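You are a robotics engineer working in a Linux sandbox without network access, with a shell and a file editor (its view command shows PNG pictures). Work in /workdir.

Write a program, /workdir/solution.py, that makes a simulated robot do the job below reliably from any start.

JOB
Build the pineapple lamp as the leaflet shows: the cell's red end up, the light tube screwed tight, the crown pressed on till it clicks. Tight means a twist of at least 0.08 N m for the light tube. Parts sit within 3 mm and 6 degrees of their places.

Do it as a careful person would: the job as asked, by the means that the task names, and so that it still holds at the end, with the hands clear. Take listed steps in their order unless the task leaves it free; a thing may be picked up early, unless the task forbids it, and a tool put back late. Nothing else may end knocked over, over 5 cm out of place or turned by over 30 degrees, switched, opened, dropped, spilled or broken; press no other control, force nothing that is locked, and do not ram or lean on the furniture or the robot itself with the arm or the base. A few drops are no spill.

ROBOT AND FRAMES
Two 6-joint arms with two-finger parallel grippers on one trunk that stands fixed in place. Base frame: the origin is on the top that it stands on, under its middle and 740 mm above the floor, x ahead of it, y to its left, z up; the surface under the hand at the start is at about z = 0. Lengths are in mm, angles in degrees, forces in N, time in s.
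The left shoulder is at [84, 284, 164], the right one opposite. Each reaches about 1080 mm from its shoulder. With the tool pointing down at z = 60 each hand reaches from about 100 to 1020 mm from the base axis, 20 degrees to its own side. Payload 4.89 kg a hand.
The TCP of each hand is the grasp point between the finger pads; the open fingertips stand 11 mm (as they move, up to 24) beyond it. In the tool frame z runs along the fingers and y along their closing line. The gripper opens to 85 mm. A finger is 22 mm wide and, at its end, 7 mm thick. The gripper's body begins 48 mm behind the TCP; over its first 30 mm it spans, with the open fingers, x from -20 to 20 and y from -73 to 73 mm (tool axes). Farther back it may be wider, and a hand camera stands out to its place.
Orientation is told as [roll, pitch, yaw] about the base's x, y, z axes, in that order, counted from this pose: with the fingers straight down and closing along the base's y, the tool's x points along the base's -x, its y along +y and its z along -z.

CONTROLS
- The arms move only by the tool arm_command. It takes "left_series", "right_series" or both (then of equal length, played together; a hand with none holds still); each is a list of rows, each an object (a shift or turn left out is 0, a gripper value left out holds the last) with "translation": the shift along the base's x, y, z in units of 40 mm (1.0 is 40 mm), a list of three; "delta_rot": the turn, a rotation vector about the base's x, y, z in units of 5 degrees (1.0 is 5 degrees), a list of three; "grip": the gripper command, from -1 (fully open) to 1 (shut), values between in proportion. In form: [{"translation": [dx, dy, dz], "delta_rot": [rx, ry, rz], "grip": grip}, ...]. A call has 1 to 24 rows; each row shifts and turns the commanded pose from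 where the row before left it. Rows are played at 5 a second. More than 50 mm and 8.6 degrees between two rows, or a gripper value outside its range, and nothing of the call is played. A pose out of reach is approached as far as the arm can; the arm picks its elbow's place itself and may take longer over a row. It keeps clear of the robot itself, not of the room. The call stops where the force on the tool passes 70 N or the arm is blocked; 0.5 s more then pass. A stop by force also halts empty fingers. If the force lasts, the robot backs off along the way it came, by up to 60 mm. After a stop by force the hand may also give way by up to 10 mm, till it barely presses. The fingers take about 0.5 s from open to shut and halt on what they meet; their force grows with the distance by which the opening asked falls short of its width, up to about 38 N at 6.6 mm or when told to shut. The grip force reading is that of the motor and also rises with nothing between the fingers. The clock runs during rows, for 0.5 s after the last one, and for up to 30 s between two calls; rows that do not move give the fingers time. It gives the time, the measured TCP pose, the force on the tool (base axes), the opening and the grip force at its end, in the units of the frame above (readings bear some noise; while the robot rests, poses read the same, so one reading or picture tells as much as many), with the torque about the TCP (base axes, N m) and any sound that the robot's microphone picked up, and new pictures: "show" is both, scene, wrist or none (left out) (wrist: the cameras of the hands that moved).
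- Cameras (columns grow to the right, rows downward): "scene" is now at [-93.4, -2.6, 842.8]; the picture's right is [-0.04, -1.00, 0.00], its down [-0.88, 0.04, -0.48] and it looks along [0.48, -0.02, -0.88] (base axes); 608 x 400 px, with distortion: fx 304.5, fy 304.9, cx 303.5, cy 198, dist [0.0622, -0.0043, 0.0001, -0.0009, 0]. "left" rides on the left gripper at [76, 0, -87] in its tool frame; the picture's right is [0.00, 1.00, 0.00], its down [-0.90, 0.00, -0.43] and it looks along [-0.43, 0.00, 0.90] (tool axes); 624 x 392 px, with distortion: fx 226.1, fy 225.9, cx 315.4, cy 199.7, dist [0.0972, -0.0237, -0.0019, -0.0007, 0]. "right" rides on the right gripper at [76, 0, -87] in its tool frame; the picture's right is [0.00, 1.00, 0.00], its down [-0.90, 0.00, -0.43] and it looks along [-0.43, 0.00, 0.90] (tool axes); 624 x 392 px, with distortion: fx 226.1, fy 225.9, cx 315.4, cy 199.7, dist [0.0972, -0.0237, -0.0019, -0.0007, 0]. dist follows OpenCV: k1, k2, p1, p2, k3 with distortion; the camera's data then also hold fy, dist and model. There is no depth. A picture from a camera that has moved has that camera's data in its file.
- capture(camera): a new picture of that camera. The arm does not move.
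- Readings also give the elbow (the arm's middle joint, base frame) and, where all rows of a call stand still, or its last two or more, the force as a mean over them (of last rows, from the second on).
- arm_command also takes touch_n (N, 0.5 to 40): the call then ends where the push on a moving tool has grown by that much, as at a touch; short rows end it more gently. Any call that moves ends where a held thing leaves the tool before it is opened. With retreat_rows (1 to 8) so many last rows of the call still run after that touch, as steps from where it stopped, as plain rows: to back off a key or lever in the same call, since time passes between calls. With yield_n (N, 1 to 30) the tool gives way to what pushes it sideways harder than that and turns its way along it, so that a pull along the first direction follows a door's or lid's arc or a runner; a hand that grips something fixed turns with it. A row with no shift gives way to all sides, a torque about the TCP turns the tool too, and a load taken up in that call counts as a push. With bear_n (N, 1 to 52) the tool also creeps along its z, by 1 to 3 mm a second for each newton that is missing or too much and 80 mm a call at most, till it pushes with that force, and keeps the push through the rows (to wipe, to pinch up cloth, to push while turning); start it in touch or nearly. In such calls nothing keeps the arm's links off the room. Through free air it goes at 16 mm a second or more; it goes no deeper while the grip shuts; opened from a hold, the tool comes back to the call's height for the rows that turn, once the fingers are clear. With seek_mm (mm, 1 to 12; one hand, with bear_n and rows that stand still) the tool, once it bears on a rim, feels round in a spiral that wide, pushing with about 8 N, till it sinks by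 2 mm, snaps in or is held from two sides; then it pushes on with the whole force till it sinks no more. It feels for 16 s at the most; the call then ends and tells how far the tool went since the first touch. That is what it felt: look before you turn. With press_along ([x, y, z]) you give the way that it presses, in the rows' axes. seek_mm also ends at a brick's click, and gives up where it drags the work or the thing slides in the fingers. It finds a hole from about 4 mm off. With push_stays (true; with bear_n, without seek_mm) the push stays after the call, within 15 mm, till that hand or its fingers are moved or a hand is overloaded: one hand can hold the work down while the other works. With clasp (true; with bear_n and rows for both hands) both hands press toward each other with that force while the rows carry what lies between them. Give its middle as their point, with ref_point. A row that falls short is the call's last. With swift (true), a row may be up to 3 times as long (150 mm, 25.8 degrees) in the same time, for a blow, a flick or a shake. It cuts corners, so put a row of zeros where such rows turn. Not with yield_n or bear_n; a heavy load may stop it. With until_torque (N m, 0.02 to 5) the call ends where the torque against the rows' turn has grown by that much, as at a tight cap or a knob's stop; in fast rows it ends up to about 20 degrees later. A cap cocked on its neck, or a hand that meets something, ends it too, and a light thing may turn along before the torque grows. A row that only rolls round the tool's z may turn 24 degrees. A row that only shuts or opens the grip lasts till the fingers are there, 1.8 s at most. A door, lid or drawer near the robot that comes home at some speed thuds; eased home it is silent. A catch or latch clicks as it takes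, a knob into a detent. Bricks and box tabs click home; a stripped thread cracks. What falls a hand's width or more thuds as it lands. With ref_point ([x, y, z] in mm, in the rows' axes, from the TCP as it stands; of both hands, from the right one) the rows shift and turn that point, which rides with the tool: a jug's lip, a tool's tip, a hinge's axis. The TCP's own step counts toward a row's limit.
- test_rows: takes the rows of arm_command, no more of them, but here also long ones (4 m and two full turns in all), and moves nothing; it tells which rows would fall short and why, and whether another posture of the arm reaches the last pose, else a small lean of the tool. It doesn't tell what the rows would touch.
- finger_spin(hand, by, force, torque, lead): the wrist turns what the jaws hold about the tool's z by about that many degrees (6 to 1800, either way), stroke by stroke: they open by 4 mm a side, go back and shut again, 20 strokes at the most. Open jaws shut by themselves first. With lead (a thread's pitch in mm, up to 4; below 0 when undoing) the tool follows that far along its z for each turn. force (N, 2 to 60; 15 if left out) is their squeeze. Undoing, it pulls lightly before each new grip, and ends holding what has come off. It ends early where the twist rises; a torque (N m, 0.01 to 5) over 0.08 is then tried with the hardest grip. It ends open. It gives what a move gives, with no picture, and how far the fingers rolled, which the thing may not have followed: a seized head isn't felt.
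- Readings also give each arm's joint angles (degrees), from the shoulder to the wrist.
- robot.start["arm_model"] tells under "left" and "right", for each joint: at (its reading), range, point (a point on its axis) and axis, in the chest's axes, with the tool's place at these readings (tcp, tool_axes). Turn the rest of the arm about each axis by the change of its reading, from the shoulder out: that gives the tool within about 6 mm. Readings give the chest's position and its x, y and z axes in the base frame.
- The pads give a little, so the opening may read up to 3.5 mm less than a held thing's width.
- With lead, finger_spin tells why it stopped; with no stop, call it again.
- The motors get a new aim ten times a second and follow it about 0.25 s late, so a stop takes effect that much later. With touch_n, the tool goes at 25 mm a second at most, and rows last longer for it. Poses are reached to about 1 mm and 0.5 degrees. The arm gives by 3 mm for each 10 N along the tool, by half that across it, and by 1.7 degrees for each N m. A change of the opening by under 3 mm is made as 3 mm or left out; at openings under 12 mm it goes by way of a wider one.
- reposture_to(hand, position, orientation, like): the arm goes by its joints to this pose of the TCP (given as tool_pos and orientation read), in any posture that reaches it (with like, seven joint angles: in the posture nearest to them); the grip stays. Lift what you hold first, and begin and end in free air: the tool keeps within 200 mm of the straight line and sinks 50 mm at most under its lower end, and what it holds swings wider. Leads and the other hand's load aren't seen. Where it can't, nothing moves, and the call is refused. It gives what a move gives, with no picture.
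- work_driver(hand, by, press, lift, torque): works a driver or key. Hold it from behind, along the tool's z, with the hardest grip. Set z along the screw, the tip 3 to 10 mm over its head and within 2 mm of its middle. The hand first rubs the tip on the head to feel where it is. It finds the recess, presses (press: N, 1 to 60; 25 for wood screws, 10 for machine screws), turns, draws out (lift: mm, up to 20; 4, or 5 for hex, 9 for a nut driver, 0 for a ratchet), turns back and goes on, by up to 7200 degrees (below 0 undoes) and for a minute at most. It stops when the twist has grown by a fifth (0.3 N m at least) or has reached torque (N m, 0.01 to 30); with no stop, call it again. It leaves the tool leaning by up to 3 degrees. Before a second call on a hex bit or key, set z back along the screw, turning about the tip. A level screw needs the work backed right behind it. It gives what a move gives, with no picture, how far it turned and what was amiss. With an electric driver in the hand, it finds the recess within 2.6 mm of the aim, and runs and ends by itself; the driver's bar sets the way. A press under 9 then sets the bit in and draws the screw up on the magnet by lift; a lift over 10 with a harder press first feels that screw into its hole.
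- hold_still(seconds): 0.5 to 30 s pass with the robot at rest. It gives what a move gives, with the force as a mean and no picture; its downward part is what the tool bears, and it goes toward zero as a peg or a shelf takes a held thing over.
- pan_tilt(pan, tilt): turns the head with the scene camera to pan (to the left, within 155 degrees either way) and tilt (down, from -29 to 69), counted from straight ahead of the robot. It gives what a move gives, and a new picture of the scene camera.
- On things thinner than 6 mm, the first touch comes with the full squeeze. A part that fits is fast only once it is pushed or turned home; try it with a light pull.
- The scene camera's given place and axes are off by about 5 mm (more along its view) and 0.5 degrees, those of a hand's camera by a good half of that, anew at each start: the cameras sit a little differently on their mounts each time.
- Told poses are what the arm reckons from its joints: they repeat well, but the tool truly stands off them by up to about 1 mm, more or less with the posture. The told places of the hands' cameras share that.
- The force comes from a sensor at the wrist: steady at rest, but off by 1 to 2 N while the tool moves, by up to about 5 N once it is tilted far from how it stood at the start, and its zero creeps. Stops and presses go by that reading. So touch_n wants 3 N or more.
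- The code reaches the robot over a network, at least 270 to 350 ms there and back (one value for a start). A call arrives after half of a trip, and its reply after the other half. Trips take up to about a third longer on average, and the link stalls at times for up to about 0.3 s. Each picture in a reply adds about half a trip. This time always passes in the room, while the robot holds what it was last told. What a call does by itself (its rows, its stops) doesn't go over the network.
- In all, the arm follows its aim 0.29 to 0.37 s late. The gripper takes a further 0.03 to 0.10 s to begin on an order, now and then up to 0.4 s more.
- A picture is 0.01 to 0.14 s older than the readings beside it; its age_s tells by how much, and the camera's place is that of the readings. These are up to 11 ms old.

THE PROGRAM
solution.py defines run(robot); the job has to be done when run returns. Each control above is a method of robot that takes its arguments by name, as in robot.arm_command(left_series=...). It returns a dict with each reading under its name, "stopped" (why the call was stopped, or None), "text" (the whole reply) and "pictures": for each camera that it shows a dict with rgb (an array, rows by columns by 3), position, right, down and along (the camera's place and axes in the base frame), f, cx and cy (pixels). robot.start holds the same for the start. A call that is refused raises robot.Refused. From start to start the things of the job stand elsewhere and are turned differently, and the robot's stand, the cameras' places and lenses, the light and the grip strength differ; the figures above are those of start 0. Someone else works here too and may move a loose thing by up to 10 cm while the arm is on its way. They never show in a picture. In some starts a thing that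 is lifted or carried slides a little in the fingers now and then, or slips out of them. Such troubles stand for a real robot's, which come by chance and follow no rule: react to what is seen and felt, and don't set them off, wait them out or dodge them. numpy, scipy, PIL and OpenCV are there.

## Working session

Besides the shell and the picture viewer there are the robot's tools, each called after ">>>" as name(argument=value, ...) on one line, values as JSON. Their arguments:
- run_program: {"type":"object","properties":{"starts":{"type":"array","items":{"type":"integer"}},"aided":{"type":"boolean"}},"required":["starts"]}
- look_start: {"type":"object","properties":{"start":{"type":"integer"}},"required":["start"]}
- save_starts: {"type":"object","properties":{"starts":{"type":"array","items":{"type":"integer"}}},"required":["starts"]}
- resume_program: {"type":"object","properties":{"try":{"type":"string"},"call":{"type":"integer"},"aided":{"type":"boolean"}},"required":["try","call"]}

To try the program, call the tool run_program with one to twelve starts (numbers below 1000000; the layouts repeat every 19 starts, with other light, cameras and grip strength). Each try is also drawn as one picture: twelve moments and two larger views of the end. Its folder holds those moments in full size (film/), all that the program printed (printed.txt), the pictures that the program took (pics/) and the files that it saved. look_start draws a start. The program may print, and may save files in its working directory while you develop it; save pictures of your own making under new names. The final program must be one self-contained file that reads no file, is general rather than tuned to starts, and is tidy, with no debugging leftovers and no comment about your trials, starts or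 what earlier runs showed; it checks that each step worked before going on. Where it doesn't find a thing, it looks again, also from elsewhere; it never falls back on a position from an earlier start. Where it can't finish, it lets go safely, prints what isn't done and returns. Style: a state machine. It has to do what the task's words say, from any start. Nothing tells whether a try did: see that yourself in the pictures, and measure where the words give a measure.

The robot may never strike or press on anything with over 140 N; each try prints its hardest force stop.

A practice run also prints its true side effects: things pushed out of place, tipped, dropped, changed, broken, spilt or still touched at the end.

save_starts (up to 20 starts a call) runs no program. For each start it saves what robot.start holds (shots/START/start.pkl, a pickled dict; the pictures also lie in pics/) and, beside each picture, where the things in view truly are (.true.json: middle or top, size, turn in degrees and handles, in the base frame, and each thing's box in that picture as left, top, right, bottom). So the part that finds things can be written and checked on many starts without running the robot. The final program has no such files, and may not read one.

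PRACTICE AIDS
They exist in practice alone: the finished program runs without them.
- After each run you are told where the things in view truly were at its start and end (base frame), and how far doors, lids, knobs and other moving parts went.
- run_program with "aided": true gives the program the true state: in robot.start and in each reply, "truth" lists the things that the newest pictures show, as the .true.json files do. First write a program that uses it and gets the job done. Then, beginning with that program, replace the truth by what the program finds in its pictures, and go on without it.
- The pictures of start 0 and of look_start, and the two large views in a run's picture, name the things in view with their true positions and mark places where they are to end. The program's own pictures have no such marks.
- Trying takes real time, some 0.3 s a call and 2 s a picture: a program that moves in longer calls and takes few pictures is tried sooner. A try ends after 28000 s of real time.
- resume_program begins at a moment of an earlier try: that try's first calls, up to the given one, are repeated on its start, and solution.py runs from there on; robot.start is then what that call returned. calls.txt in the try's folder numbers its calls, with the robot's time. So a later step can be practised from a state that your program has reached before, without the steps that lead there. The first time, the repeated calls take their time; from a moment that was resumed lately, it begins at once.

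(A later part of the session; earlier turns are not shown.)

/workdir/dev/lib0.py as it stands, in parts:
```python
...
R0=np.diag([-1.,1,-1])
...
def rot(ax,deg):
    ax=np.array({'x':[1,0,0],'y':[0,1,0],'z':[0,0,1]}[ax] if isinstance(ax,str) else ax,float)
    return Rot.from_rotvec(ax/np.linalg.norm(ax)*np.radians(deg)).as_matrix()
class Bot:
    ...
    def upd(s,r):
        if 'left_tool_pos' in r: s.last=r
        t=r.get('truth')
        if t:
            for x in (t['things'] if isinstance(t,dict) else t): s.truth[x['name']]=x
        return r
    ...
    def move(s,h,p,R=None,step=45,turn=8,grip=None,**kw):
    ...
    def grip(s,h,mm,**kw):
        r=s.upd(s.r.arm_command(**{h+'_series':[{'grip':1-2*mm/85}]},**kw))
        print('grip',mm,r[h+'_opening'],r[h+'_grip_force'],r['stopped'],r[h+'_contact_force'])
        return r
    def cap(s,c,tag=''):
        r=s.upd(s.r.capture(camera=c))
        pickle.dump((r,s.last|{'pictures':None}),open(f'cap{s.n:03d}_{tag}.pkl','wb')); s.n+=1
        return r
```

View /workdir/v/leaf.png

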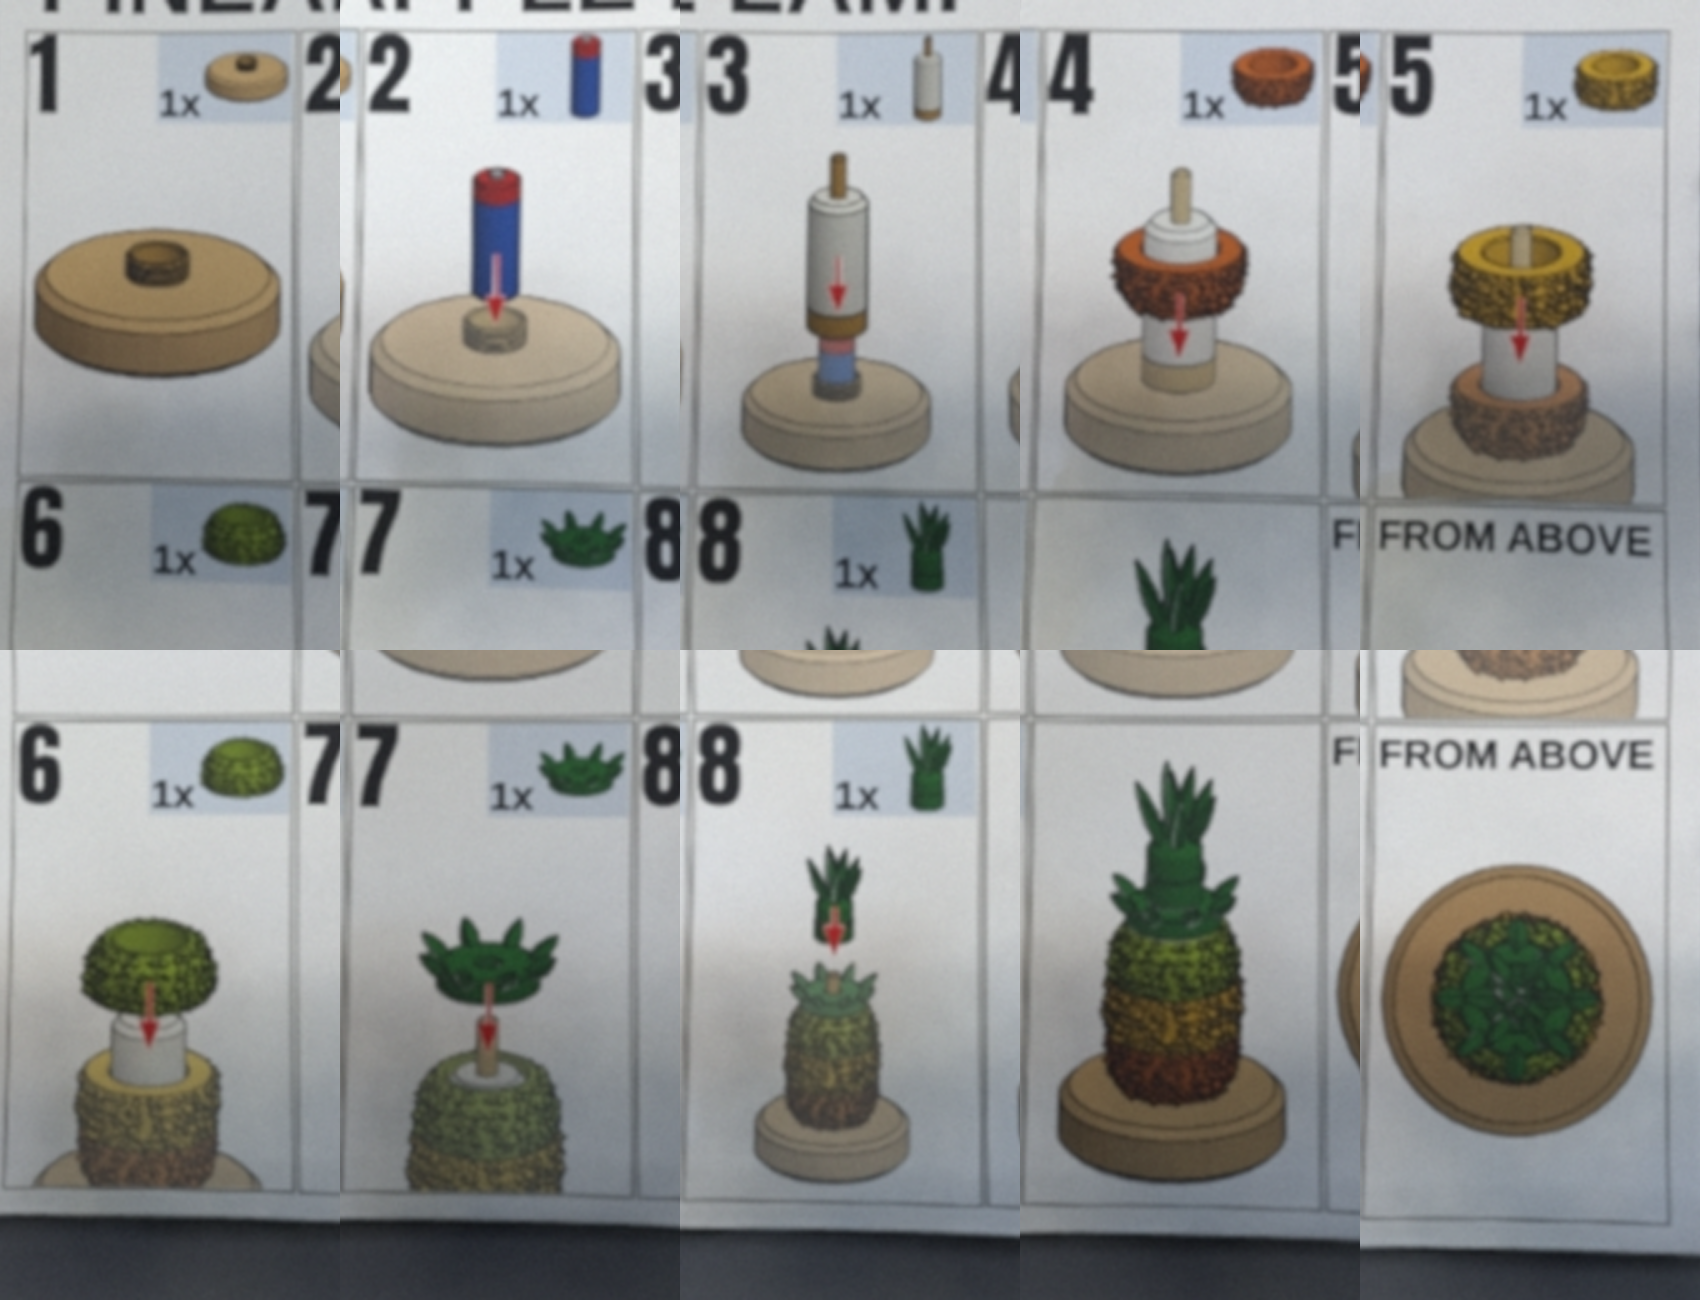

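View /workdir/v/parts.png

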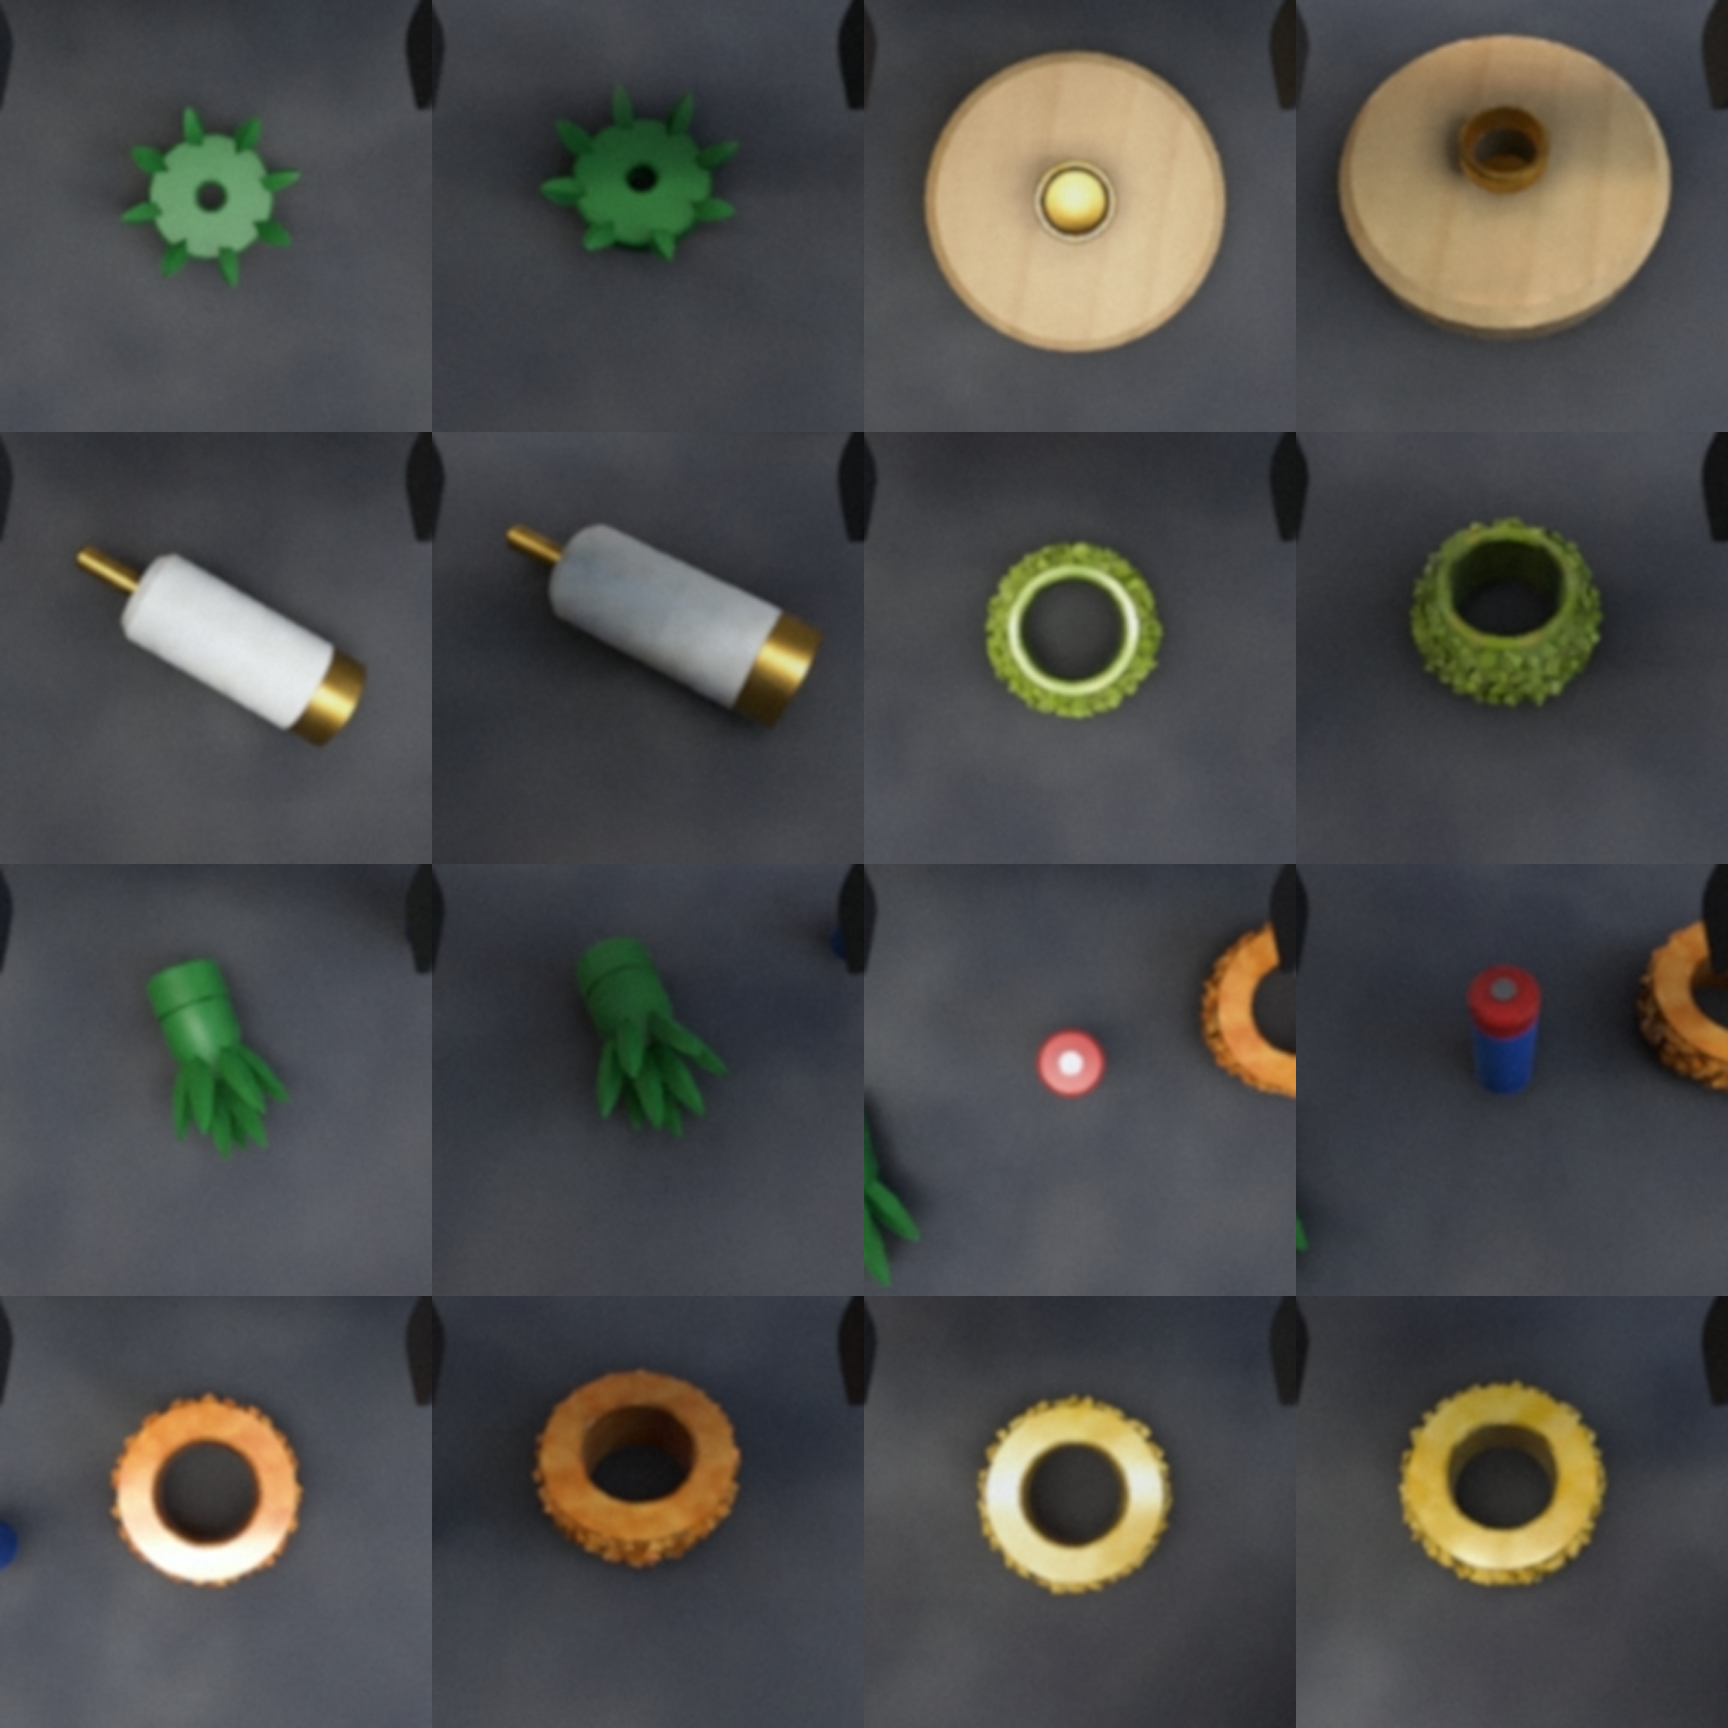

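```bash
cd /workdir; cat dev/lib0.py > solution.py; cat >> solution.py <<'EOF'
def run(robot):
    b=Bot(robot)
    h='left'
    b.move('right',[400,-250,350],R0)
    r=b.move(h,[400,300,340],R0)
    def step(d,n=1,**kw):
        r=b.upd(robot.arm_command(left_series=[{'translation':(np.array(d)/40).tolist()}]*n,**kw))
        print(d,n,r['left_tool_pos'],r['left_orientation'],r['time_s'])
    step([0,0,0]);step([0,0,0],5);step([0,0,0])
    for i in range(2):
        step([0,-40,-40],4);step([0,0,0],3);step([0,40,40],4);step([0,0,0],3)
    for i in range(4): step([.3,0,0])
    for i in range(4): step([-.3,0,0])
    for i in range(3): step([0,.3,0])
    for i in range(3): step([0,-.3,0])
    # look at mast
    b.move(h,[300,200,250],R0)
    b.move(h,[300,150,250],rot('z',-90)@rot('y',-60)@R0); b.cap(h)
    b.move('right',[400,-150,120],R0); b.cap(h)
    b.move('right',[400,-150,120],rot('z',-90)@R0); b.cap(h)
    b.move(h,[400,0,200],rot('z',-90)@rot('y',-64.5)@R0); b.cap(h)
    for w in (55,30,18,0):
        b.grip('right',w); b.cap(h); b.cap('right')
    b.move('right',[400,-150,120],R0); b.cap(h)
    b.move(h,[330,100,200],rot('z',-90)@rot('y',-40)@R0)
    b.move(h,[180,60,150],rot('z',-150)@rot('y',-45)@R0); b.cap(h)
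    b.move(h,[40,110,150],rot('z',-120)@rot('y',-30)@R0); b.cap(h)
EOF
```

```text
(no output)
```

>>> run_program(starts=[0], aided=true)

```text
start 0: the program crashed; ended at 8 s after 6 calls; force stops 0; side effects: none; picture: runs/003_start0/film.png
truly, at the start (base frame, mm): lamp foot middle [384.0, 133.0, 17.0], turned -9.0 degrees; lamp cell middle [388.0, -114.0, 25.0], turned 85.0 degrees; orange crystal ring middle [405.0, -186.0, 12.0], turned -75.0 degrees; yellow crystal ring middle [205.0, -203.0, 12.0], turned 139.0 degrees; green crystal ring middle [196.0, 42.0, 12.0], turned 53.0 degrees; leaf collar middle [400.0, 272.0, 10.0], turned -31.0 degrees; light tube middle [255.0, 195.0, 15.0], turned 60.0 degrees; leaf crown middle [344.0, -40.0, 15.0], turned -71.0 degrees; leaflet middle [603.0, 151.0, 133.0], turned -92.0 degrees; sealed bead pot middle [700.0, -360.0, 39.0], turned -90.0 degrees; sealed bead pot middle [710.0, 510.0, 39.0], turned -90.0 degrees; sealed bead pot middle [690.0, 600.0, 39.0], turned -90.0 degrees
truly, at the end (base frame, mm): lamp foot middle [384.0, 133.0, 17.0], turned -9.0 degrees; lamp cell middle [388.0, -114.0, 25.0], turned 85.0 degrees; orange crystal ring middle [405.0, -186.0, 12.0], turned -75.0 degrees; yellow crystal ring middle [205.0, -203.0, 12.0], turned 139.0 degrees; green crystal ring middle [196.0, 42.0, 12.0], turned 53.0 degrees; leaf collar middle [400.0, 272.0, 10.0], turned -31.0 degrees; light tube middle [255.0, 195.0, 15.0], turned 60.0 degrees; leaf crown middle [344.0, -40.0, 15.0], turned -71.0 degrees; leaflet middle [603.0, 151.0, 133.0], turned -92.0 degrees; sealed bead pot middle [700.0, -360.0, 39.0], turned -90.0 degrees
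move right [ 400 -250  350] err [ 0.3  0.5 -0.2] [ 0.2 -0.2  0. ] None [5.9, -18.7, 0.0, 105.1, 86.6, 89.8, 5.9] [0.5, 0.2, -0.2] 1.8
move left [400 300 340] err [-0.5  0.6 -0.1] [ 0.1 -0.2  0. ] None [-2.4, -21.8, 0.0, 108.4, 86.8, 90.1, -2.4] [0.2, 0.1, 0.1] 3.7
[0, 0, 0] 1 [400.1, 300.6, 339.8] [0.0, 0.0, 0.0] 4.9
[0, 0, 0] 5 [400.1, 300.6, 339.8] [0.0, 0.0, 0.0] 6.8
[0, 0, 0] 1 [400.1, 300.6, 339.8] [0.0, 0.0, 0.0] 7.9
Traceback (most recent call last):
  File "solution.py", line 53, in run
    step([0,-40,-40],4);step([0,0,0],3);step([0,40,40],4);step([0,0,0],3)
    ~~~~^^^^^^^^^^^^^^^
  File "solution.py", line 49, in step
    r=b.upd(robot.arm_command(left_series=[{'translation':(np.array(d)/40).tolist()}]*n,**kw))
            ~~~~~~~~~~~~~~~~~^^^^^^^^^^^^^^^^^^^^^^^^^^^^^^^^^^^^^^^^^^^^^^^^^^^^^^^^^^^^^^^^
Refused: row 1 steps farther than a row can; nothing moved
```

```bash
cd /workdir; d=$(ls -d runs/* | tail -1); head -32 $d/printed.txt; ls $d/pics | grep png | tr '\n' ' '
```

```text
move right [ 400 -250  350] err [ 0.3  0.5 -0.2] [ 0.2 -0.2  0. ] None [5.9, -18.7, 0.0, 105.1, 86.6, 89.8, 5.9] [0.5, 0.2, -0.2] 1.8
move left [400 300 340] err [-0.5  0.6 -0.1] [ 0.1 -0.2  0. ] None [-2.4, -21.8, 0.0, 108.4, 86.8, 90.1, -2.4] [0.2, 0.1, 0.1] 3.7
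[0, 0, 0] 1 [400.1, 300.6, 339.8] [0.0, 0.0, 0.0] 4.9
[0, 0, 0] 5 [400.1, 300.6, 339.8] [0.0, 0.0, 0.0] 6.8
[0, 0, 0] 1 [400.1, 300.6, 339.8] [0.0, 0.0, 0.0] 7.9
Traceback (most recent call last):
  File "solution.py", line 53, in run
    step([0,-40,-40],4);step([0,0,0],3);step([0,40,40],4);step([0,0,0],3)
    ~~~~^^^^^^^^^^^^^^^
  File "solution.py", line 49, in step
    r=b.upd(robot.arm_command(left_series=[{'translation':(np.array(d)/40).tolist()}]*n,**kw))
            ~~~~~~~~~~~~~~~~~^^^^^^^^^^^^^^^^^^^^^^^^^^^^^^^^^^^^^^^^^^^^^^^^^^^^^^^^^^^^^^^^
Refused: row 1 steps farther than a row can; nothing moved
000_left.png 000_right.png 000_scene.png 
```

```bash
cd /workdir; sed -i 's/\[0,-40,-40\]/[0,-30,-30]/; s/\[0,40,40\]/[0,30,30]/' solution.py
```

```text
(no output)
```

>>> run_program(starts=[0], aided=true)

```text
start 0: the program ran to its end; ended at 72 s after 55 calls; force stops 0; side effects: none; picture: runs/004_start0/film.png
truly, at the start (base frame, mm): lamp foot middle [384.0, 133.0, 17.0], turned -9.0 degrees; lamp cell middle [388.0, -114.0, 25.0], turned 85.0 degrees; orange crystal ring middle [405.0, -186.0, 12.0], turned -75.0 degrees; yellow crystal ring middle [205.0, -203.0, 12.0], turned 139.0 degrees; green crystal ring middle [196.0, 42.0, 12.0], turned 53.0 degrees; leaf collar middle [400.0, 272.0, 10.0], turned -31.0 degrees; light tube middle [255.0, 195.0, 15.0], turned 60.0 degrees; leaf crown middle [344.0, -40.0, 15.0], turned -71.0 degrees; leaflet middle [603.0, 151.0, 133.0], turned -92.0 degrees; sealed bead pot middle [700.0, -360.0, 39.0], turned -90.0 degrees; sealed bead pot middle [710.0, 510.0, 39.0], turned -90.0 degrees; sealed bead pot middle [690.0, 600.0, 39.0], turned -90.0 degrees
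truly, at the end (base frame, mm): lamp foot middle [384.0, 133.0, 17.0], turned -9.0 degrees; lamp cell middle [388.0, -114.0, 25.0], turned 85.0 degrees; orange crystal ring middle [405.0, -186.0, 12.0], turned -75.0 degrees; yellow crystal ring middle [205.0, -203.0, 12.0], turned 139.0 degrees; green crystal ring middle [196.0, 42.0, 12.0], turned 53.0 degrees; leaf collar middle [400.0, 272.0, 10.0], turned -31.0 degrees; light tube middle [255.0, 195.0, 15.0], turned 60.0 degrees; leaf crown middle [344.0, -40.0, 15.0], turned -71.0 degrees; leaflet middle [603.0, 151.0, 133.0], turned -92.0 degrees; sealed bead pot middle [700.0, -360.0, 39.0], turned -90.0 degrees
0, 30] 4 [400.0, 300.0, 340.2] [-0.2, -0.1, 0.0] 13.0
[0, 0, 0] 3 [400.2, 299.9, 340.1] [0.0, 0.0, 0.0] 14.5
[0, -30, -30] 4 [399.3, 180.0, 219.9] [0.2, 0.1, 0.0] 16.3
[0, 0, 0] 3 [399.6, 180.4, 220.2] [0.0, 0.0, 0.0] 17.8
[0, 30, 30] 4 [399.5, 300.3, 340.1] [-0.2, -0.1, 0.0] 19.5
[0, 0, 0] 3 [399.6, 300.2, 339.9] [0.0, 0.0, 0.0] 21.1
[0.3, 0, 0] 1 [399.6, 300.2, 339.9] [0.0, 0.0, 0.0] 22.2
[0.3, 0, 0] 1 [400.8, 300.3, 339.8] [0.0, 0.0, 0.0] 23.3
[0.3, 0, 0] 1 [400.7, 300.3, 339.8] [0.0, 0.0, 0.0] 24.4
[0.3, 0, 0] 1 [400.7, 300.3, 339.8] [0.0, 0.0, 0.0] 25.5
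[-0.3, 0, 0] 1 [400.7, 300.3, 339.8] [0.0, 0.0, 0.0] 26.7
[-0.3, 0, 0] 1 [400.7, 300.3, 339.8] [0.0, 0.0, 0.0] 27.8
[-0.3, 0, 0] 1 [400.7, 300.3, 339.8] [0.0, 0.0, 0.0] 28.9
[-0.3, 0, 0] 1 [399.6, 300.4, 340.1] [0.0, 0.0, 0.0] 30.0
[0, 0.3, 0] 1 [399.6, 300.4, 340.1] [0.0, 0.0, 0.0] 31.2
[0, 0.3, 0] 1 [399.6, 300.4, 340.1] [0.0, 0.0, 0.0] 32.3
[0, 0.3, 0] 1 [399.8, 301.3, 340.0] [0.0, 0.0, 0.0] 33.4
[0, -0.3, 0] 1 [399.8, 301.3, 339.9] [0.0, 0.0, 0.0] 34.6
[0, -0.3, 0] 1 [399.8, 300.3, 339.9] [0.0, 0.0, 0.0] 35.7
[0, -0.3, 0] 1 [399.7, 300.3, 339.9] [0.0, 0.0, 0.0] 36.8
move left [300 200 250] err [ 0.4 -0.4  0. ] [ 0.2 -0.1  0. ] None [18.4, -26.7, 0.0, 124.3, 97.7, 90.2, 18.4] [-0.1, 0.0, 0.4] 38.5
move left [300 150 250] err [0.6 0.7 0.4] [ 0.1  0.2 -0.1] None [-18.7, -38.1, 0.0, 139.6, 72.3, 35.0, -124.1] [-2.0, 1.0, 0.2] 42.2
move right [ 400 -150  120] err [ 0.2  0.2 -0.5] [-0.1  0.1  0. ] None [20.5, -0.7, 0.0, 126.2, 125.4, 90.1, 20.5] [0.0, -0.1, 0.1] 44.9
move right [ 400 -150  120] err [ 0.4  0.2 -0.6] [0.  0.  0.1] None [20.5, -0.8, 0.0, 126.2, 125.5, 90.0, 110.4] [0.0, 0.5, 0.6] 48.6
move left [400   0 200] err [0.  0.7 0.2] [ 0.3 -0.2 -0.1] None [10.8, 6.5, 0.0, 137.5, 165.3, 27.8, -66.5] [-2.1, 1.9, 0.3] 51.0
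grip 55 55.1 0.1 None [0.3, 0.5, 0.2]
grip 30 30.0 0.1 None [0.1, 0.7, 0.5]
grip 18 18.1 0.0 None [0.0, 0.5, 0.3]
grip 0 0.0 29.1 None [0.3, 0.3, 0.3]
move right [ 400 -150  120] err [ 0.6  0.3 -0.1] [ 0.1 -0.1  0. ] None [20.4, -0.9, 0.0, 126.3, 125.5, 89.9, 20.5] [0.2, 0.2, -0.1] 64.0
move left [330 100 200] err [-0.5  0.4  0.4] [-0.2  0.1 -0.1] None [6.1, -22.4, 0.0, 139.8, 122.4, 50.1, -82.1] [-1.7, 0.7, 0.5] 66.3
move left [180  60 150] err [ 0.2 -0.7 -0.1] [ 0.2 -0.1  0.1] None [25.4, -7.4, 0.0, 130.6, 93.7, 54.6, -134.1] [-1.2, 0.4, 0.9] 68.9
move left [ 40 110 150] err [ 0.3  0.5 -0.2] [-0.   0.  -0.2] None [38.8, -48.8, 0.0, 152.5, 108.6, 60.4, -80.1] [-1.7, 0.5, 0.6] 71.4
```

```bash
cd /workdir; d=$(ls -d runs/* | tail -1); cat > dev/mont.py <<'EOF'
import sys,glob,cv2,numpy as np,os
# usage: mont.py rundir|last cols scale crop(x0,y0,x1,y1|-) [slice|names]
d=sys.argv[1]
d=sorted(glob.glob('/workdir/runs/*'))[-1] if d=='last' else glob.glob(f'/workdir/runs/{d}*')[0]
cols=int(sys.argv[2]); sc=float(sys.argv[3]); crop=None if sys.argv[4]=='-' else list(map(int,sys.argv[4].split(',')))
fs=[f for f in sorted(glob.glob(d+'/pics/*.png'),key=lambda f:int(os.path.basename(f).split('_')[0])) if '/000_' not in f]
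if len(sys.argv)>5:
    a=sys.argv[5]
    fs=eval('fs['+a+']') if ':' in a else [fs[int(i)] for i in a.split(',')]
ims=[]
for f in fs:
    im=cv2.imread(f)
    if 'scene' not in f: im=im[::-1,::-1]
    im=cv2.resize(im,(624,392))
    if crop: im=im[crop[1]:crop[3],crop[0]:crop[2]]
    im=(255*(im/255.)**.75).astype(np.uint8)
    im=cv2.resize(im,None,fx=sc,fy=sc,interpolation=cv2.INTER_CUBIC if sc>1 else cv2.INTER_AREA)
    cv2.putText(im,os.path.basename(f)[:-4],(3,14),0,.45,(0,255,255),1); ims.append(im)
while len(ims)%cols: ims.append(ims[0]*0)
cv2.imwrite('/workdir/v/m.png',np.vstack([np.hstack(ims[i:i+cols]) for i in range(0,len(ims),cols)]))
EOF
python3 dev/mont.py last 3 0.9 -
```

```text
(no output)
```

View /workdir/v/m.png

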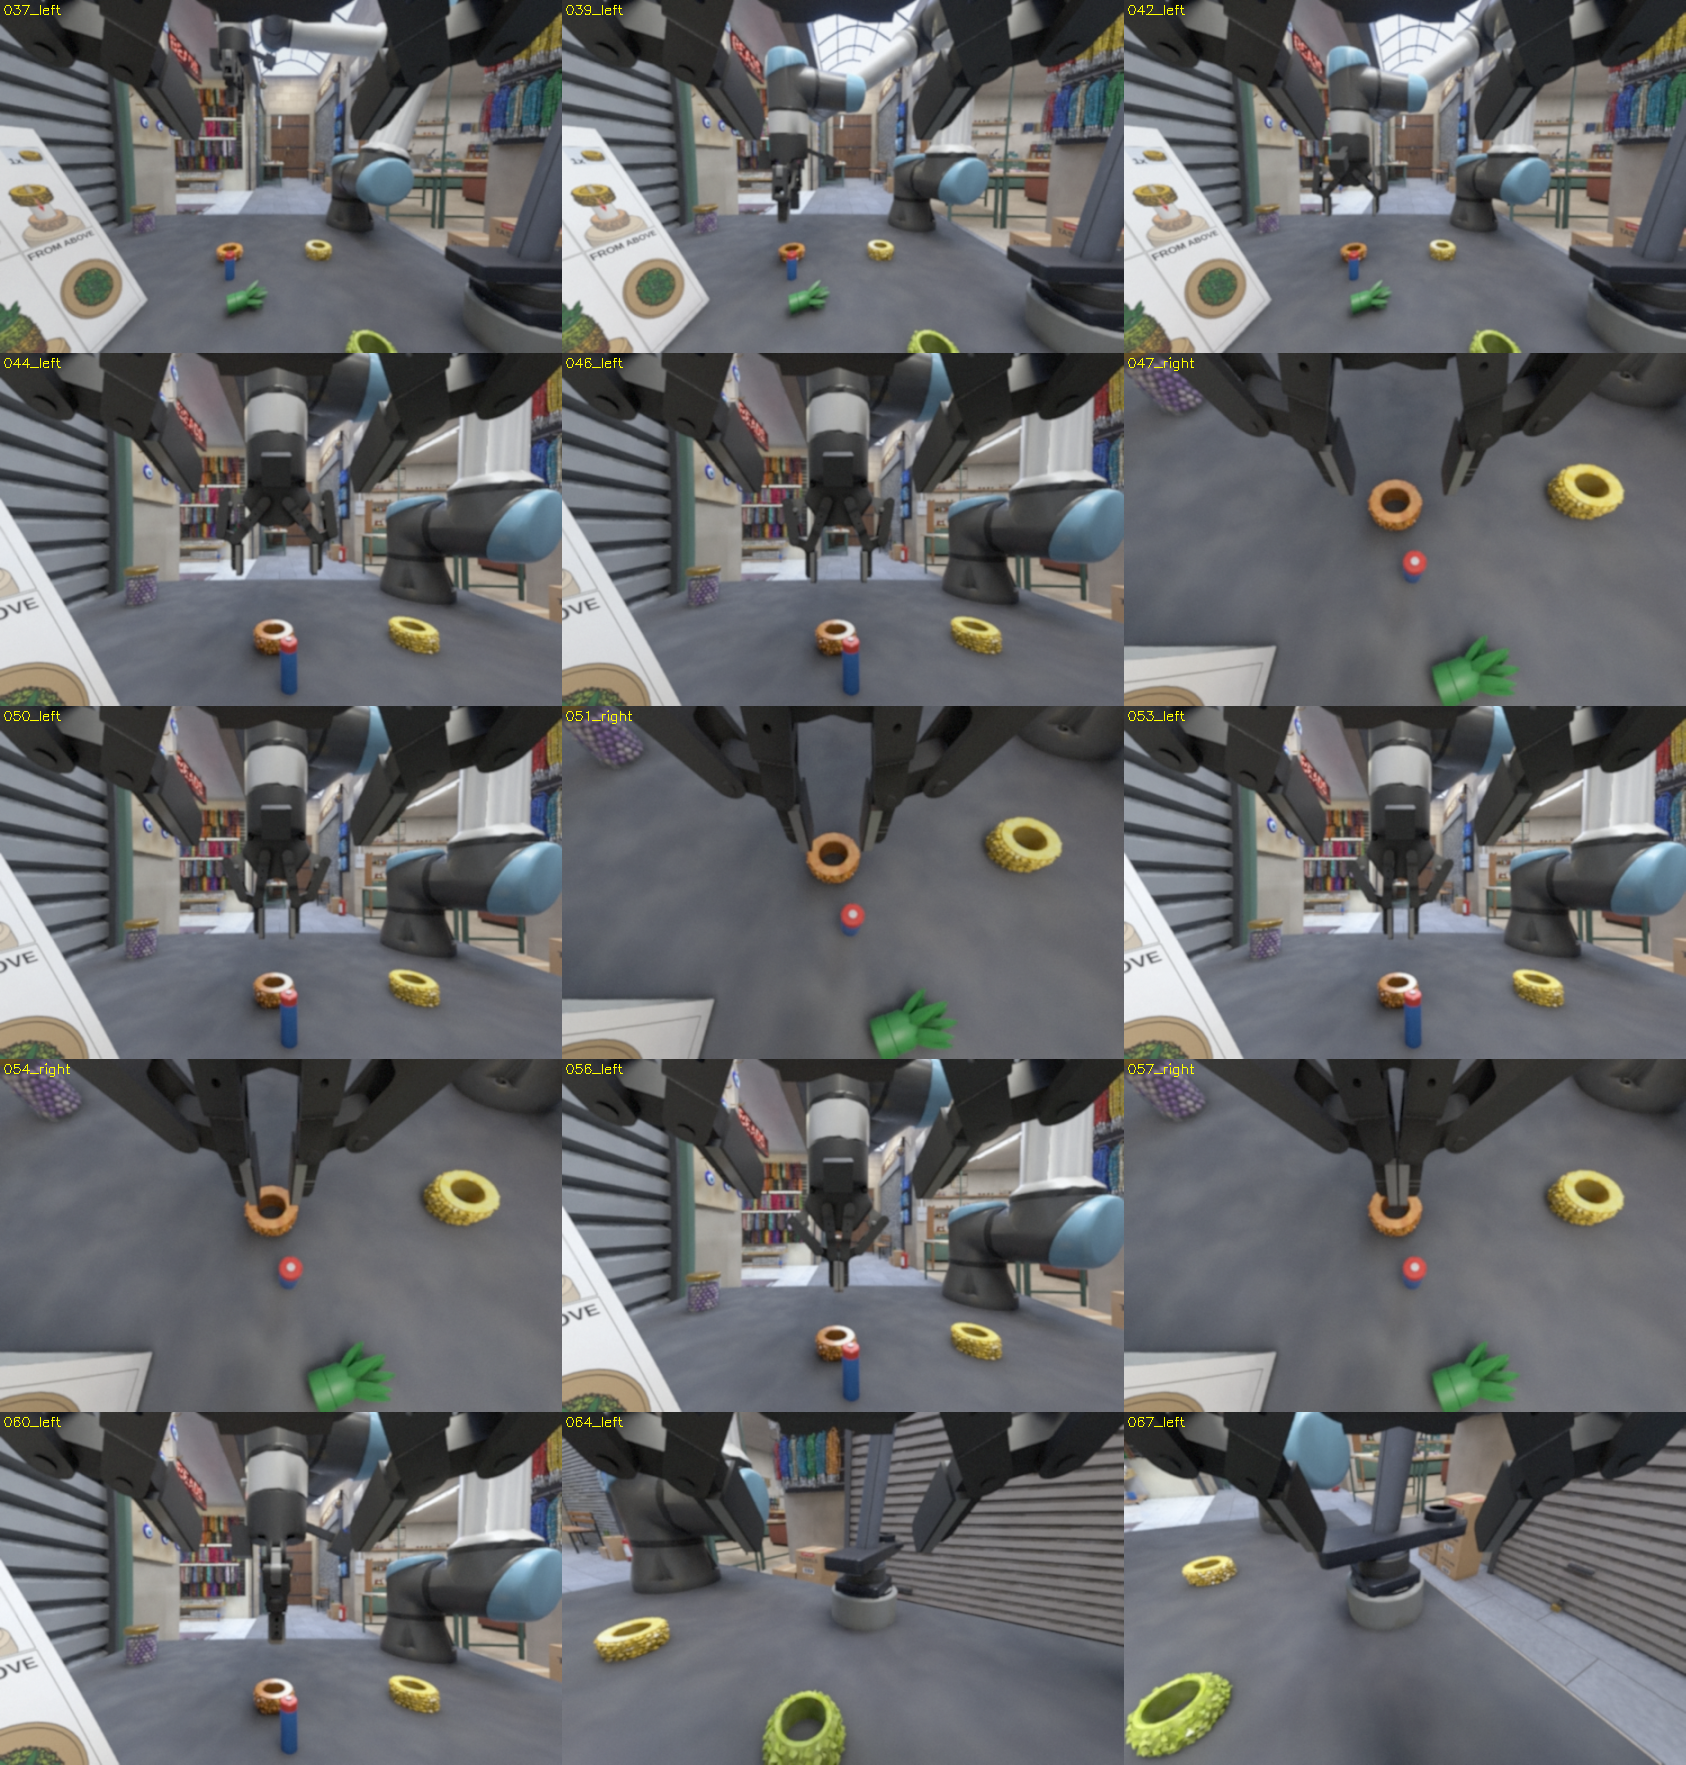

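```bash
cd /workdir; cat > dev/lib0.py <<'EOF'
import numpy as np, cv2, pickle
from scipy.spatial.transform import Rotation as Rot
np.set_printoptions(precision=2,suppress=True)
R0=np.diag([-1.,1,-1])
CAM=np.array([76.,0,-87])
Z=np.array([0,0,1.])
def rot(ax,deg):
    ax=np.array({'x':[1,0,0],'y':[0,1,0],'z':[0,0,1]}[ax] if isinstance(ax,str) else ax,float)
    return Rot.from_rotvec(ax/np.linalg.norm(ax)*np.radians(deg)).as_matrix()
def ext(w): return 10.5-43.4+np.sqrt(57.15**2-(w/2-5.3)**2)
def extra(r): return {k:v for k,v in r.items() if v is not None and not k.startswith(('left_','right_','chest','head','text','time_s','truth','pictures','left joints','right joints'))}
class Bot:
    def __init__(s,robot):
        s.r=robot; s.last=robot.start; s.truth={}; s.upd(robot.start)
        if 'left_tool_pos' not in s.last: s.upd(robot.hold_still(seconds=.5))
        s.cmd={h:s.pose(h) for h in('left','right')}; s.n=0
    def upd(s,r):
        if 'left_tool_pos' in r: s.last=r
        for x in r.get('truth') or []: s.truth[x['name']]=x
        return r
    def pose(s,h):
        return np.array(s.last[h+'_tool_pos']), Rot.from_euler('xyz',s.last[h+'_orientation'],degrees=True).as_matrix()@R0
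    def show(s,h,tag,r): print(tag,r[h+'_tool_pos'],r[h+'_orientation'],'F',r[h+'_contact_force'],'T',r[h+'_ft_torque'],'o',r[h+'_opening'],r[h+'_grip_force'],extra(r) or '',r['time_s'])
    def t(s,*names):
        for n in names:
            x=s.truth[n]; print('  ',n,x['centre'],x['yaw'],x['tilt'],x['foot_top_z'],{k:v for k,v in x.items() if k not in('name','centre','yaw','tilt','foot_top_z','size')} or '')
    def move(s,h,p=None,R=None,step=45,turn=8,grip=None,d=None,v=False,**kw):
        p0,Ra=s.cmd[h]
        if R is None: R=Ra
        p=p0+(d if d is not None else 0) if p is None else np.array(p,float)
        d=p-p0; w=np.degrees(Rot.from_matrix(R@Ra.T).as_rotvec())
        n=max(1,int(np.ceil(np.linalg.norm(d)/step)),int(np.ceil(np.linalg.norm(w)/turn)))
        row={'translation':(d/n/40).tolist(),'delta_rot':(w/n/5).tolist()}
        if grip is not None: row['grip']=1-2*grip/85
        rows=[row]*n
        for i in range(0,len(rows),24):
            r=s.upd(s.r.arm_command(**{h+'_series':rows[i:i+24]},**kw))
            if r['stopped']: break
        s.cmd[h]=(p,R)
        bad=np.linalg.norm(s.pose(h)[0]-p)>3
        if r['stopped'] or 'bear_n' in kw: s.cmd[h]=s.pose(h)
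        if v or kw or r['stopped'] or bad or extra(r): s.show(h,f'move {p}',r)
        return r
    def grip(s,h,mm,**kw):
        r=s.upd(s.r.arm_command(**{h+'_series':[{'grip':1-2*mm/85}]},**kw)); s.show(h,f'grip {mm}',r)
        return r
    def cap(s,c,tag=''):
        r=s.upd(s.r.capture(camera=c))
        pickle.dump((r,s.last|{'pictures':None}),open(f'cap{s.n:03d}_{tag}.pkl','wb')); s.n+=1
        return r
EOF
cat dev/lib0.py > solution.py; cat >> solution.py <<'EOF'
def run(robot):
    b=Bot(robot)
    h='left'
    b.move('right',[450,-450,350],R0)
    b.move(h,[400,300,340],R0)
    C=lambda n: np.array(b.truth[n]['centre'])*[1,1,0]
    c=C('lamp cell'); f=C('lamp foot')
    b.move(h,c+Z*110,grip=40); b.move(h,c+Z*58); b.grip(h,0); b.cap(h)
    b.move(h,c+Z*130); b.move(h,f+Z*130); b.move(h,f+Z*98); b.cap(h)
    b.move(h,f+Z*58,step=3,touch_n=4); b.cap(h); b.t('lamp cell')
    b.grip(h,40); b.move(h,f+Z*140); b.cap(h); b.t('lamp cell')
    # tube
    c=C('light tube'); a=rot('z',60)@[1,0,0]
    R=rot('z',60)@rot('y',45)@R0
    g=c+a*3+Z*15
    p=g-R[:,2]*6+Z*7
    b.move(h,p+Z*90,R,grip=55); b.move(h,p,step=15,touch_n=5); b.grip(h,0); b.cap(h)
    b.move(h,p+Z*110); b.cap(h); b.t('light tube')
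    Q=rot('z',-90)@rot(np.cross(a,Z),90)
    bottom=c-a*47+Z*15
    s=np.array([300,180,0.])
    p2=s+Q@(p-bottom)
    b.move(h,p2+Z*80,rot('z',15)@R0); b.move(h,p2+Z*50,Q@R); b.cap(h); b.t('light tube')
    b.move(h,p2+Z*8); b.move(h,p2-Z*5,step=2,touch_n=4); b.cap(h); b.t('light tube')
    b.grip(h,55); b.move(h,d=-Q@R[:,2]*40+Z*40); b.move(h,s+Z*140,R0); b.cap(h); b.t('light tube')
    c=C('light tube')
    b.move(h,c+Z*66,step=20); b.grip(h,0); b.move(h,c+Z*160); b.cap(h)
    b.move(h,f+Z*160); b.move(h,f+Z*135); b.cap(h)
    b.move(h,f+Z*85,step=3,touch_n=4); b.cap(h); b.t('light tube','lamp foot')
EOF
```

```text
(no output)
```

>>> run_program(starts=[0], aided=true)

```text
start 0: the program ran to its end; ended at 67 s after 40 calls; force stops 0; side effects: none; picture: runs/005_start0/film.png
truly, at the start (base frame, mm): lamp foot middle [384.0, 133.0, 17.0], turned -9.0 degrees; lamp cell middle [388.0, -114.0, 25.0], turned 85.0 degrees; orange crystal ring middle [405.0, -186.0, 12.0], turned -75.0 degrees; yellow crystal ring middle [205.0, -203.0, 12.0], turned 139.0 degrees; green crystal ring middle [196.0, 42.0, 12.0], turned 53.0 degrees; leaf collar middle [400.0, 272.0, 10.0], turned -31.0 degrees; light tube middle [255.0, 195.0, 15.0], turned 60.0 degrees; leaf crown middle [344.0, -40.0, 15.0], turned -71.0 degrees; leaflet middle [603.0, 151.0, 133.0], turned -92.0 degrees; sealed bead pot middle [700.0, -360.0, 39.0], turned -90.0 degrees; sealed bead pot middle [710.0, 510.0, 39.0], turned -90.0 degrees; sealed bead pot middle [690.0, 600.0, 39.0], turned -90.0 degrees
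truly, at the end (base frame, mm): lamp foot middle [384.0, 133.0, 17.0], turned -10.0 degrees; lamp cell middle [384.0, 133.0, 33.0], turned 85.0 degrees; orange crystal ring middle [405.0, -186.0, 12.0], turned -75.0 degrees; yellow crystal ring middle [205.0, -203.0, 12.0], turned 139.0 degrees; green crystal ring middle [196.0, 42.0, 12.0], turned 53.0 degrees; leaf collar middle [400.0, 272.0, 10.0], turned -31.0 degrees; light tube middle [270.0, 469.0, 15.0], turned 98.0 degrees; leaf crown middle [344.0, -40.0, 15.0], turned -71.0 degrees; leaflet middle [603.0, 151.0, 133.0], turned -92.0 degrees; sealed bead pot middle [700.0, -360.0, 39.0], turned -90.0 degrees
 40 [383.4, 133.4, 66.2] [0.0, -0.1, 0.0] F [-0.3, 0.0, 0.6] T [-0.01, -0.05, 0.01] o 40.3 0.2  21.1
   lamp cell [384.0, 133.0, 33.0] 85.0 0 [8.0, 58.0] 
move [258.62 201.27  26.24] [259.4, 200.7, 26.1] [-0.2, 45.2, 59.8] F [-1.7, 0.7, 0.8] T [-0.05, -0.18, 0.19] o 55.1 0.2  30.3
grip 0 [259.5, 200.8, 26.4] [-0.3, 45.2, 59.7] F [-1.7, 0.8, 1.7] T [-0.05, -0.18, 0.2] o 30.0 38.0  31.9
   light tube [255.0, 194.0, 125.0] 120.0 90 [109.0, 140.0] 
move [290.26 185.62 104.24] [291.3, 185.0, 115.4] [-4.6, -28.2, -11.1] F [-0.3, 0.8, -0.2] T [-0.16, 0.02, -0.03] o 30.0 38.1 {'left hand out of reach, approached as far as the arm can': "row 6 (row 6: the arm would meet the robot's body; short by 4.0 mm and 8.0 degrees)"} 39.1
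   light tube [299.0, 182.0, 105.0] 165.0 17 [54.0, 155.0] 
move [290.26 185.62  62.24] [291.3, 185.0, 115.4] [-4.6, -28.2, -11.1] F [-0.3, 0.6, -0.2] T [-0.14, 0.01, -0.02] o 30.0 38.0 {'left hand out of reach, approached as far as the arm can': "row 1 (row 1: the arm would meet the robot's body; short by 42.0 mm and 0.0 degrees)"} 40.8
move [290.26 185.62  49.24] [291.3, 185.0, 115.4] [-4.6, -28.2, -11.1] F [-0.3, 0.6, -0.2] T [-0.14, 0.03, -0.03] o 30.0 37.0  43.1
   light tube [299.0, 182.0, 105.0] 165.0 17 [54.0, 155.0] 
grip 55 [291.3, 185.0, 115.4] [-4.6, -28.2, -11.1] F [-0.6, 0.9, 0.4] T [-0.16, -0.02, -0.03] o 54.8 0.0  44.9
move [265.77 199.76 117.53] [266.6, 198.8, 184.0] [-4.7, -28.3, -11.1] F [-0.4, 0.7, -0.1] T [-0.15, -0.03, -0.04] o 54.8 0.0  46.2
move [300. 180. 140.] [301.3, 179.1, 206.2] [9.0, 14.7, 17.1] F [-0.3, 0.4, 0.5] T [-0.04, -0.07, 0.0] o 54.8 0.0  48.5
   light tube [270.0, 469.0, 15.0] 98.0 90 [-4.0, 34.0] 
move [270. 469.  66.] [270.7, 469.3, 132.3] [8.9, 14.7, 17.1] F [-0.5, 0.1, 0.8] T [0.02, -0.11, 0.0] o 54.8 0.0  52.9
grip 0 [270.7, 469.0, 132.3] [9.0, 14.6, 17.1] F [-0.5, -0.3, 0.6] T [0.06, -0.1, -0.01] o 0.0 29.7  54.4
move [270. 469. 160.] [271.3, 469.0, 226.8] [9.0, 14.5, 17.0] F [-0.1, -0.1, 0.3] T [0.03, -0.02, -0.02] o 0.0 29.8  56.0
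move [384. 133. 160.] [384.5, 133.3, 226.3] [9.0, 14.6, 17.0] F [-0.4, 0.1, 0.4] T [0.01, -0.06, 0.0] o 0.0 29.7  59.8
move [384. 133. 135.] [384.6, 134.1, 201.5] [9.0, 14.7, 17.0] F [-0.4, -0.2, 0.6] T [0.04, -0.08, 0.0] o 0.0 29.2  61.1
move [384. 133.  85.] [385.2, 133.8, 152.3] [9.0, 14.6, 17.0] F [-0.7, -0.1, 0.5] T [0.03, -0.13, -0.01] o 0.0 29.6  65.9
   light tube [270.0, 469.0, 15.0] 98.0 90 [-4.0, 34.0] 
   lamp foot [384.0, 133.0, 17.0] -10.0 0 [0.0, 33.0]
```

```bash
cd /workdir; python3 dev/mont.py last 4 1.2 162,20,462,300; tail -3 $(ls -d runs/* | tail -1)/calls.txt
```

```text
38 61.4 s capture
39 65.9 s arm_command
40 66.2 s capture
```

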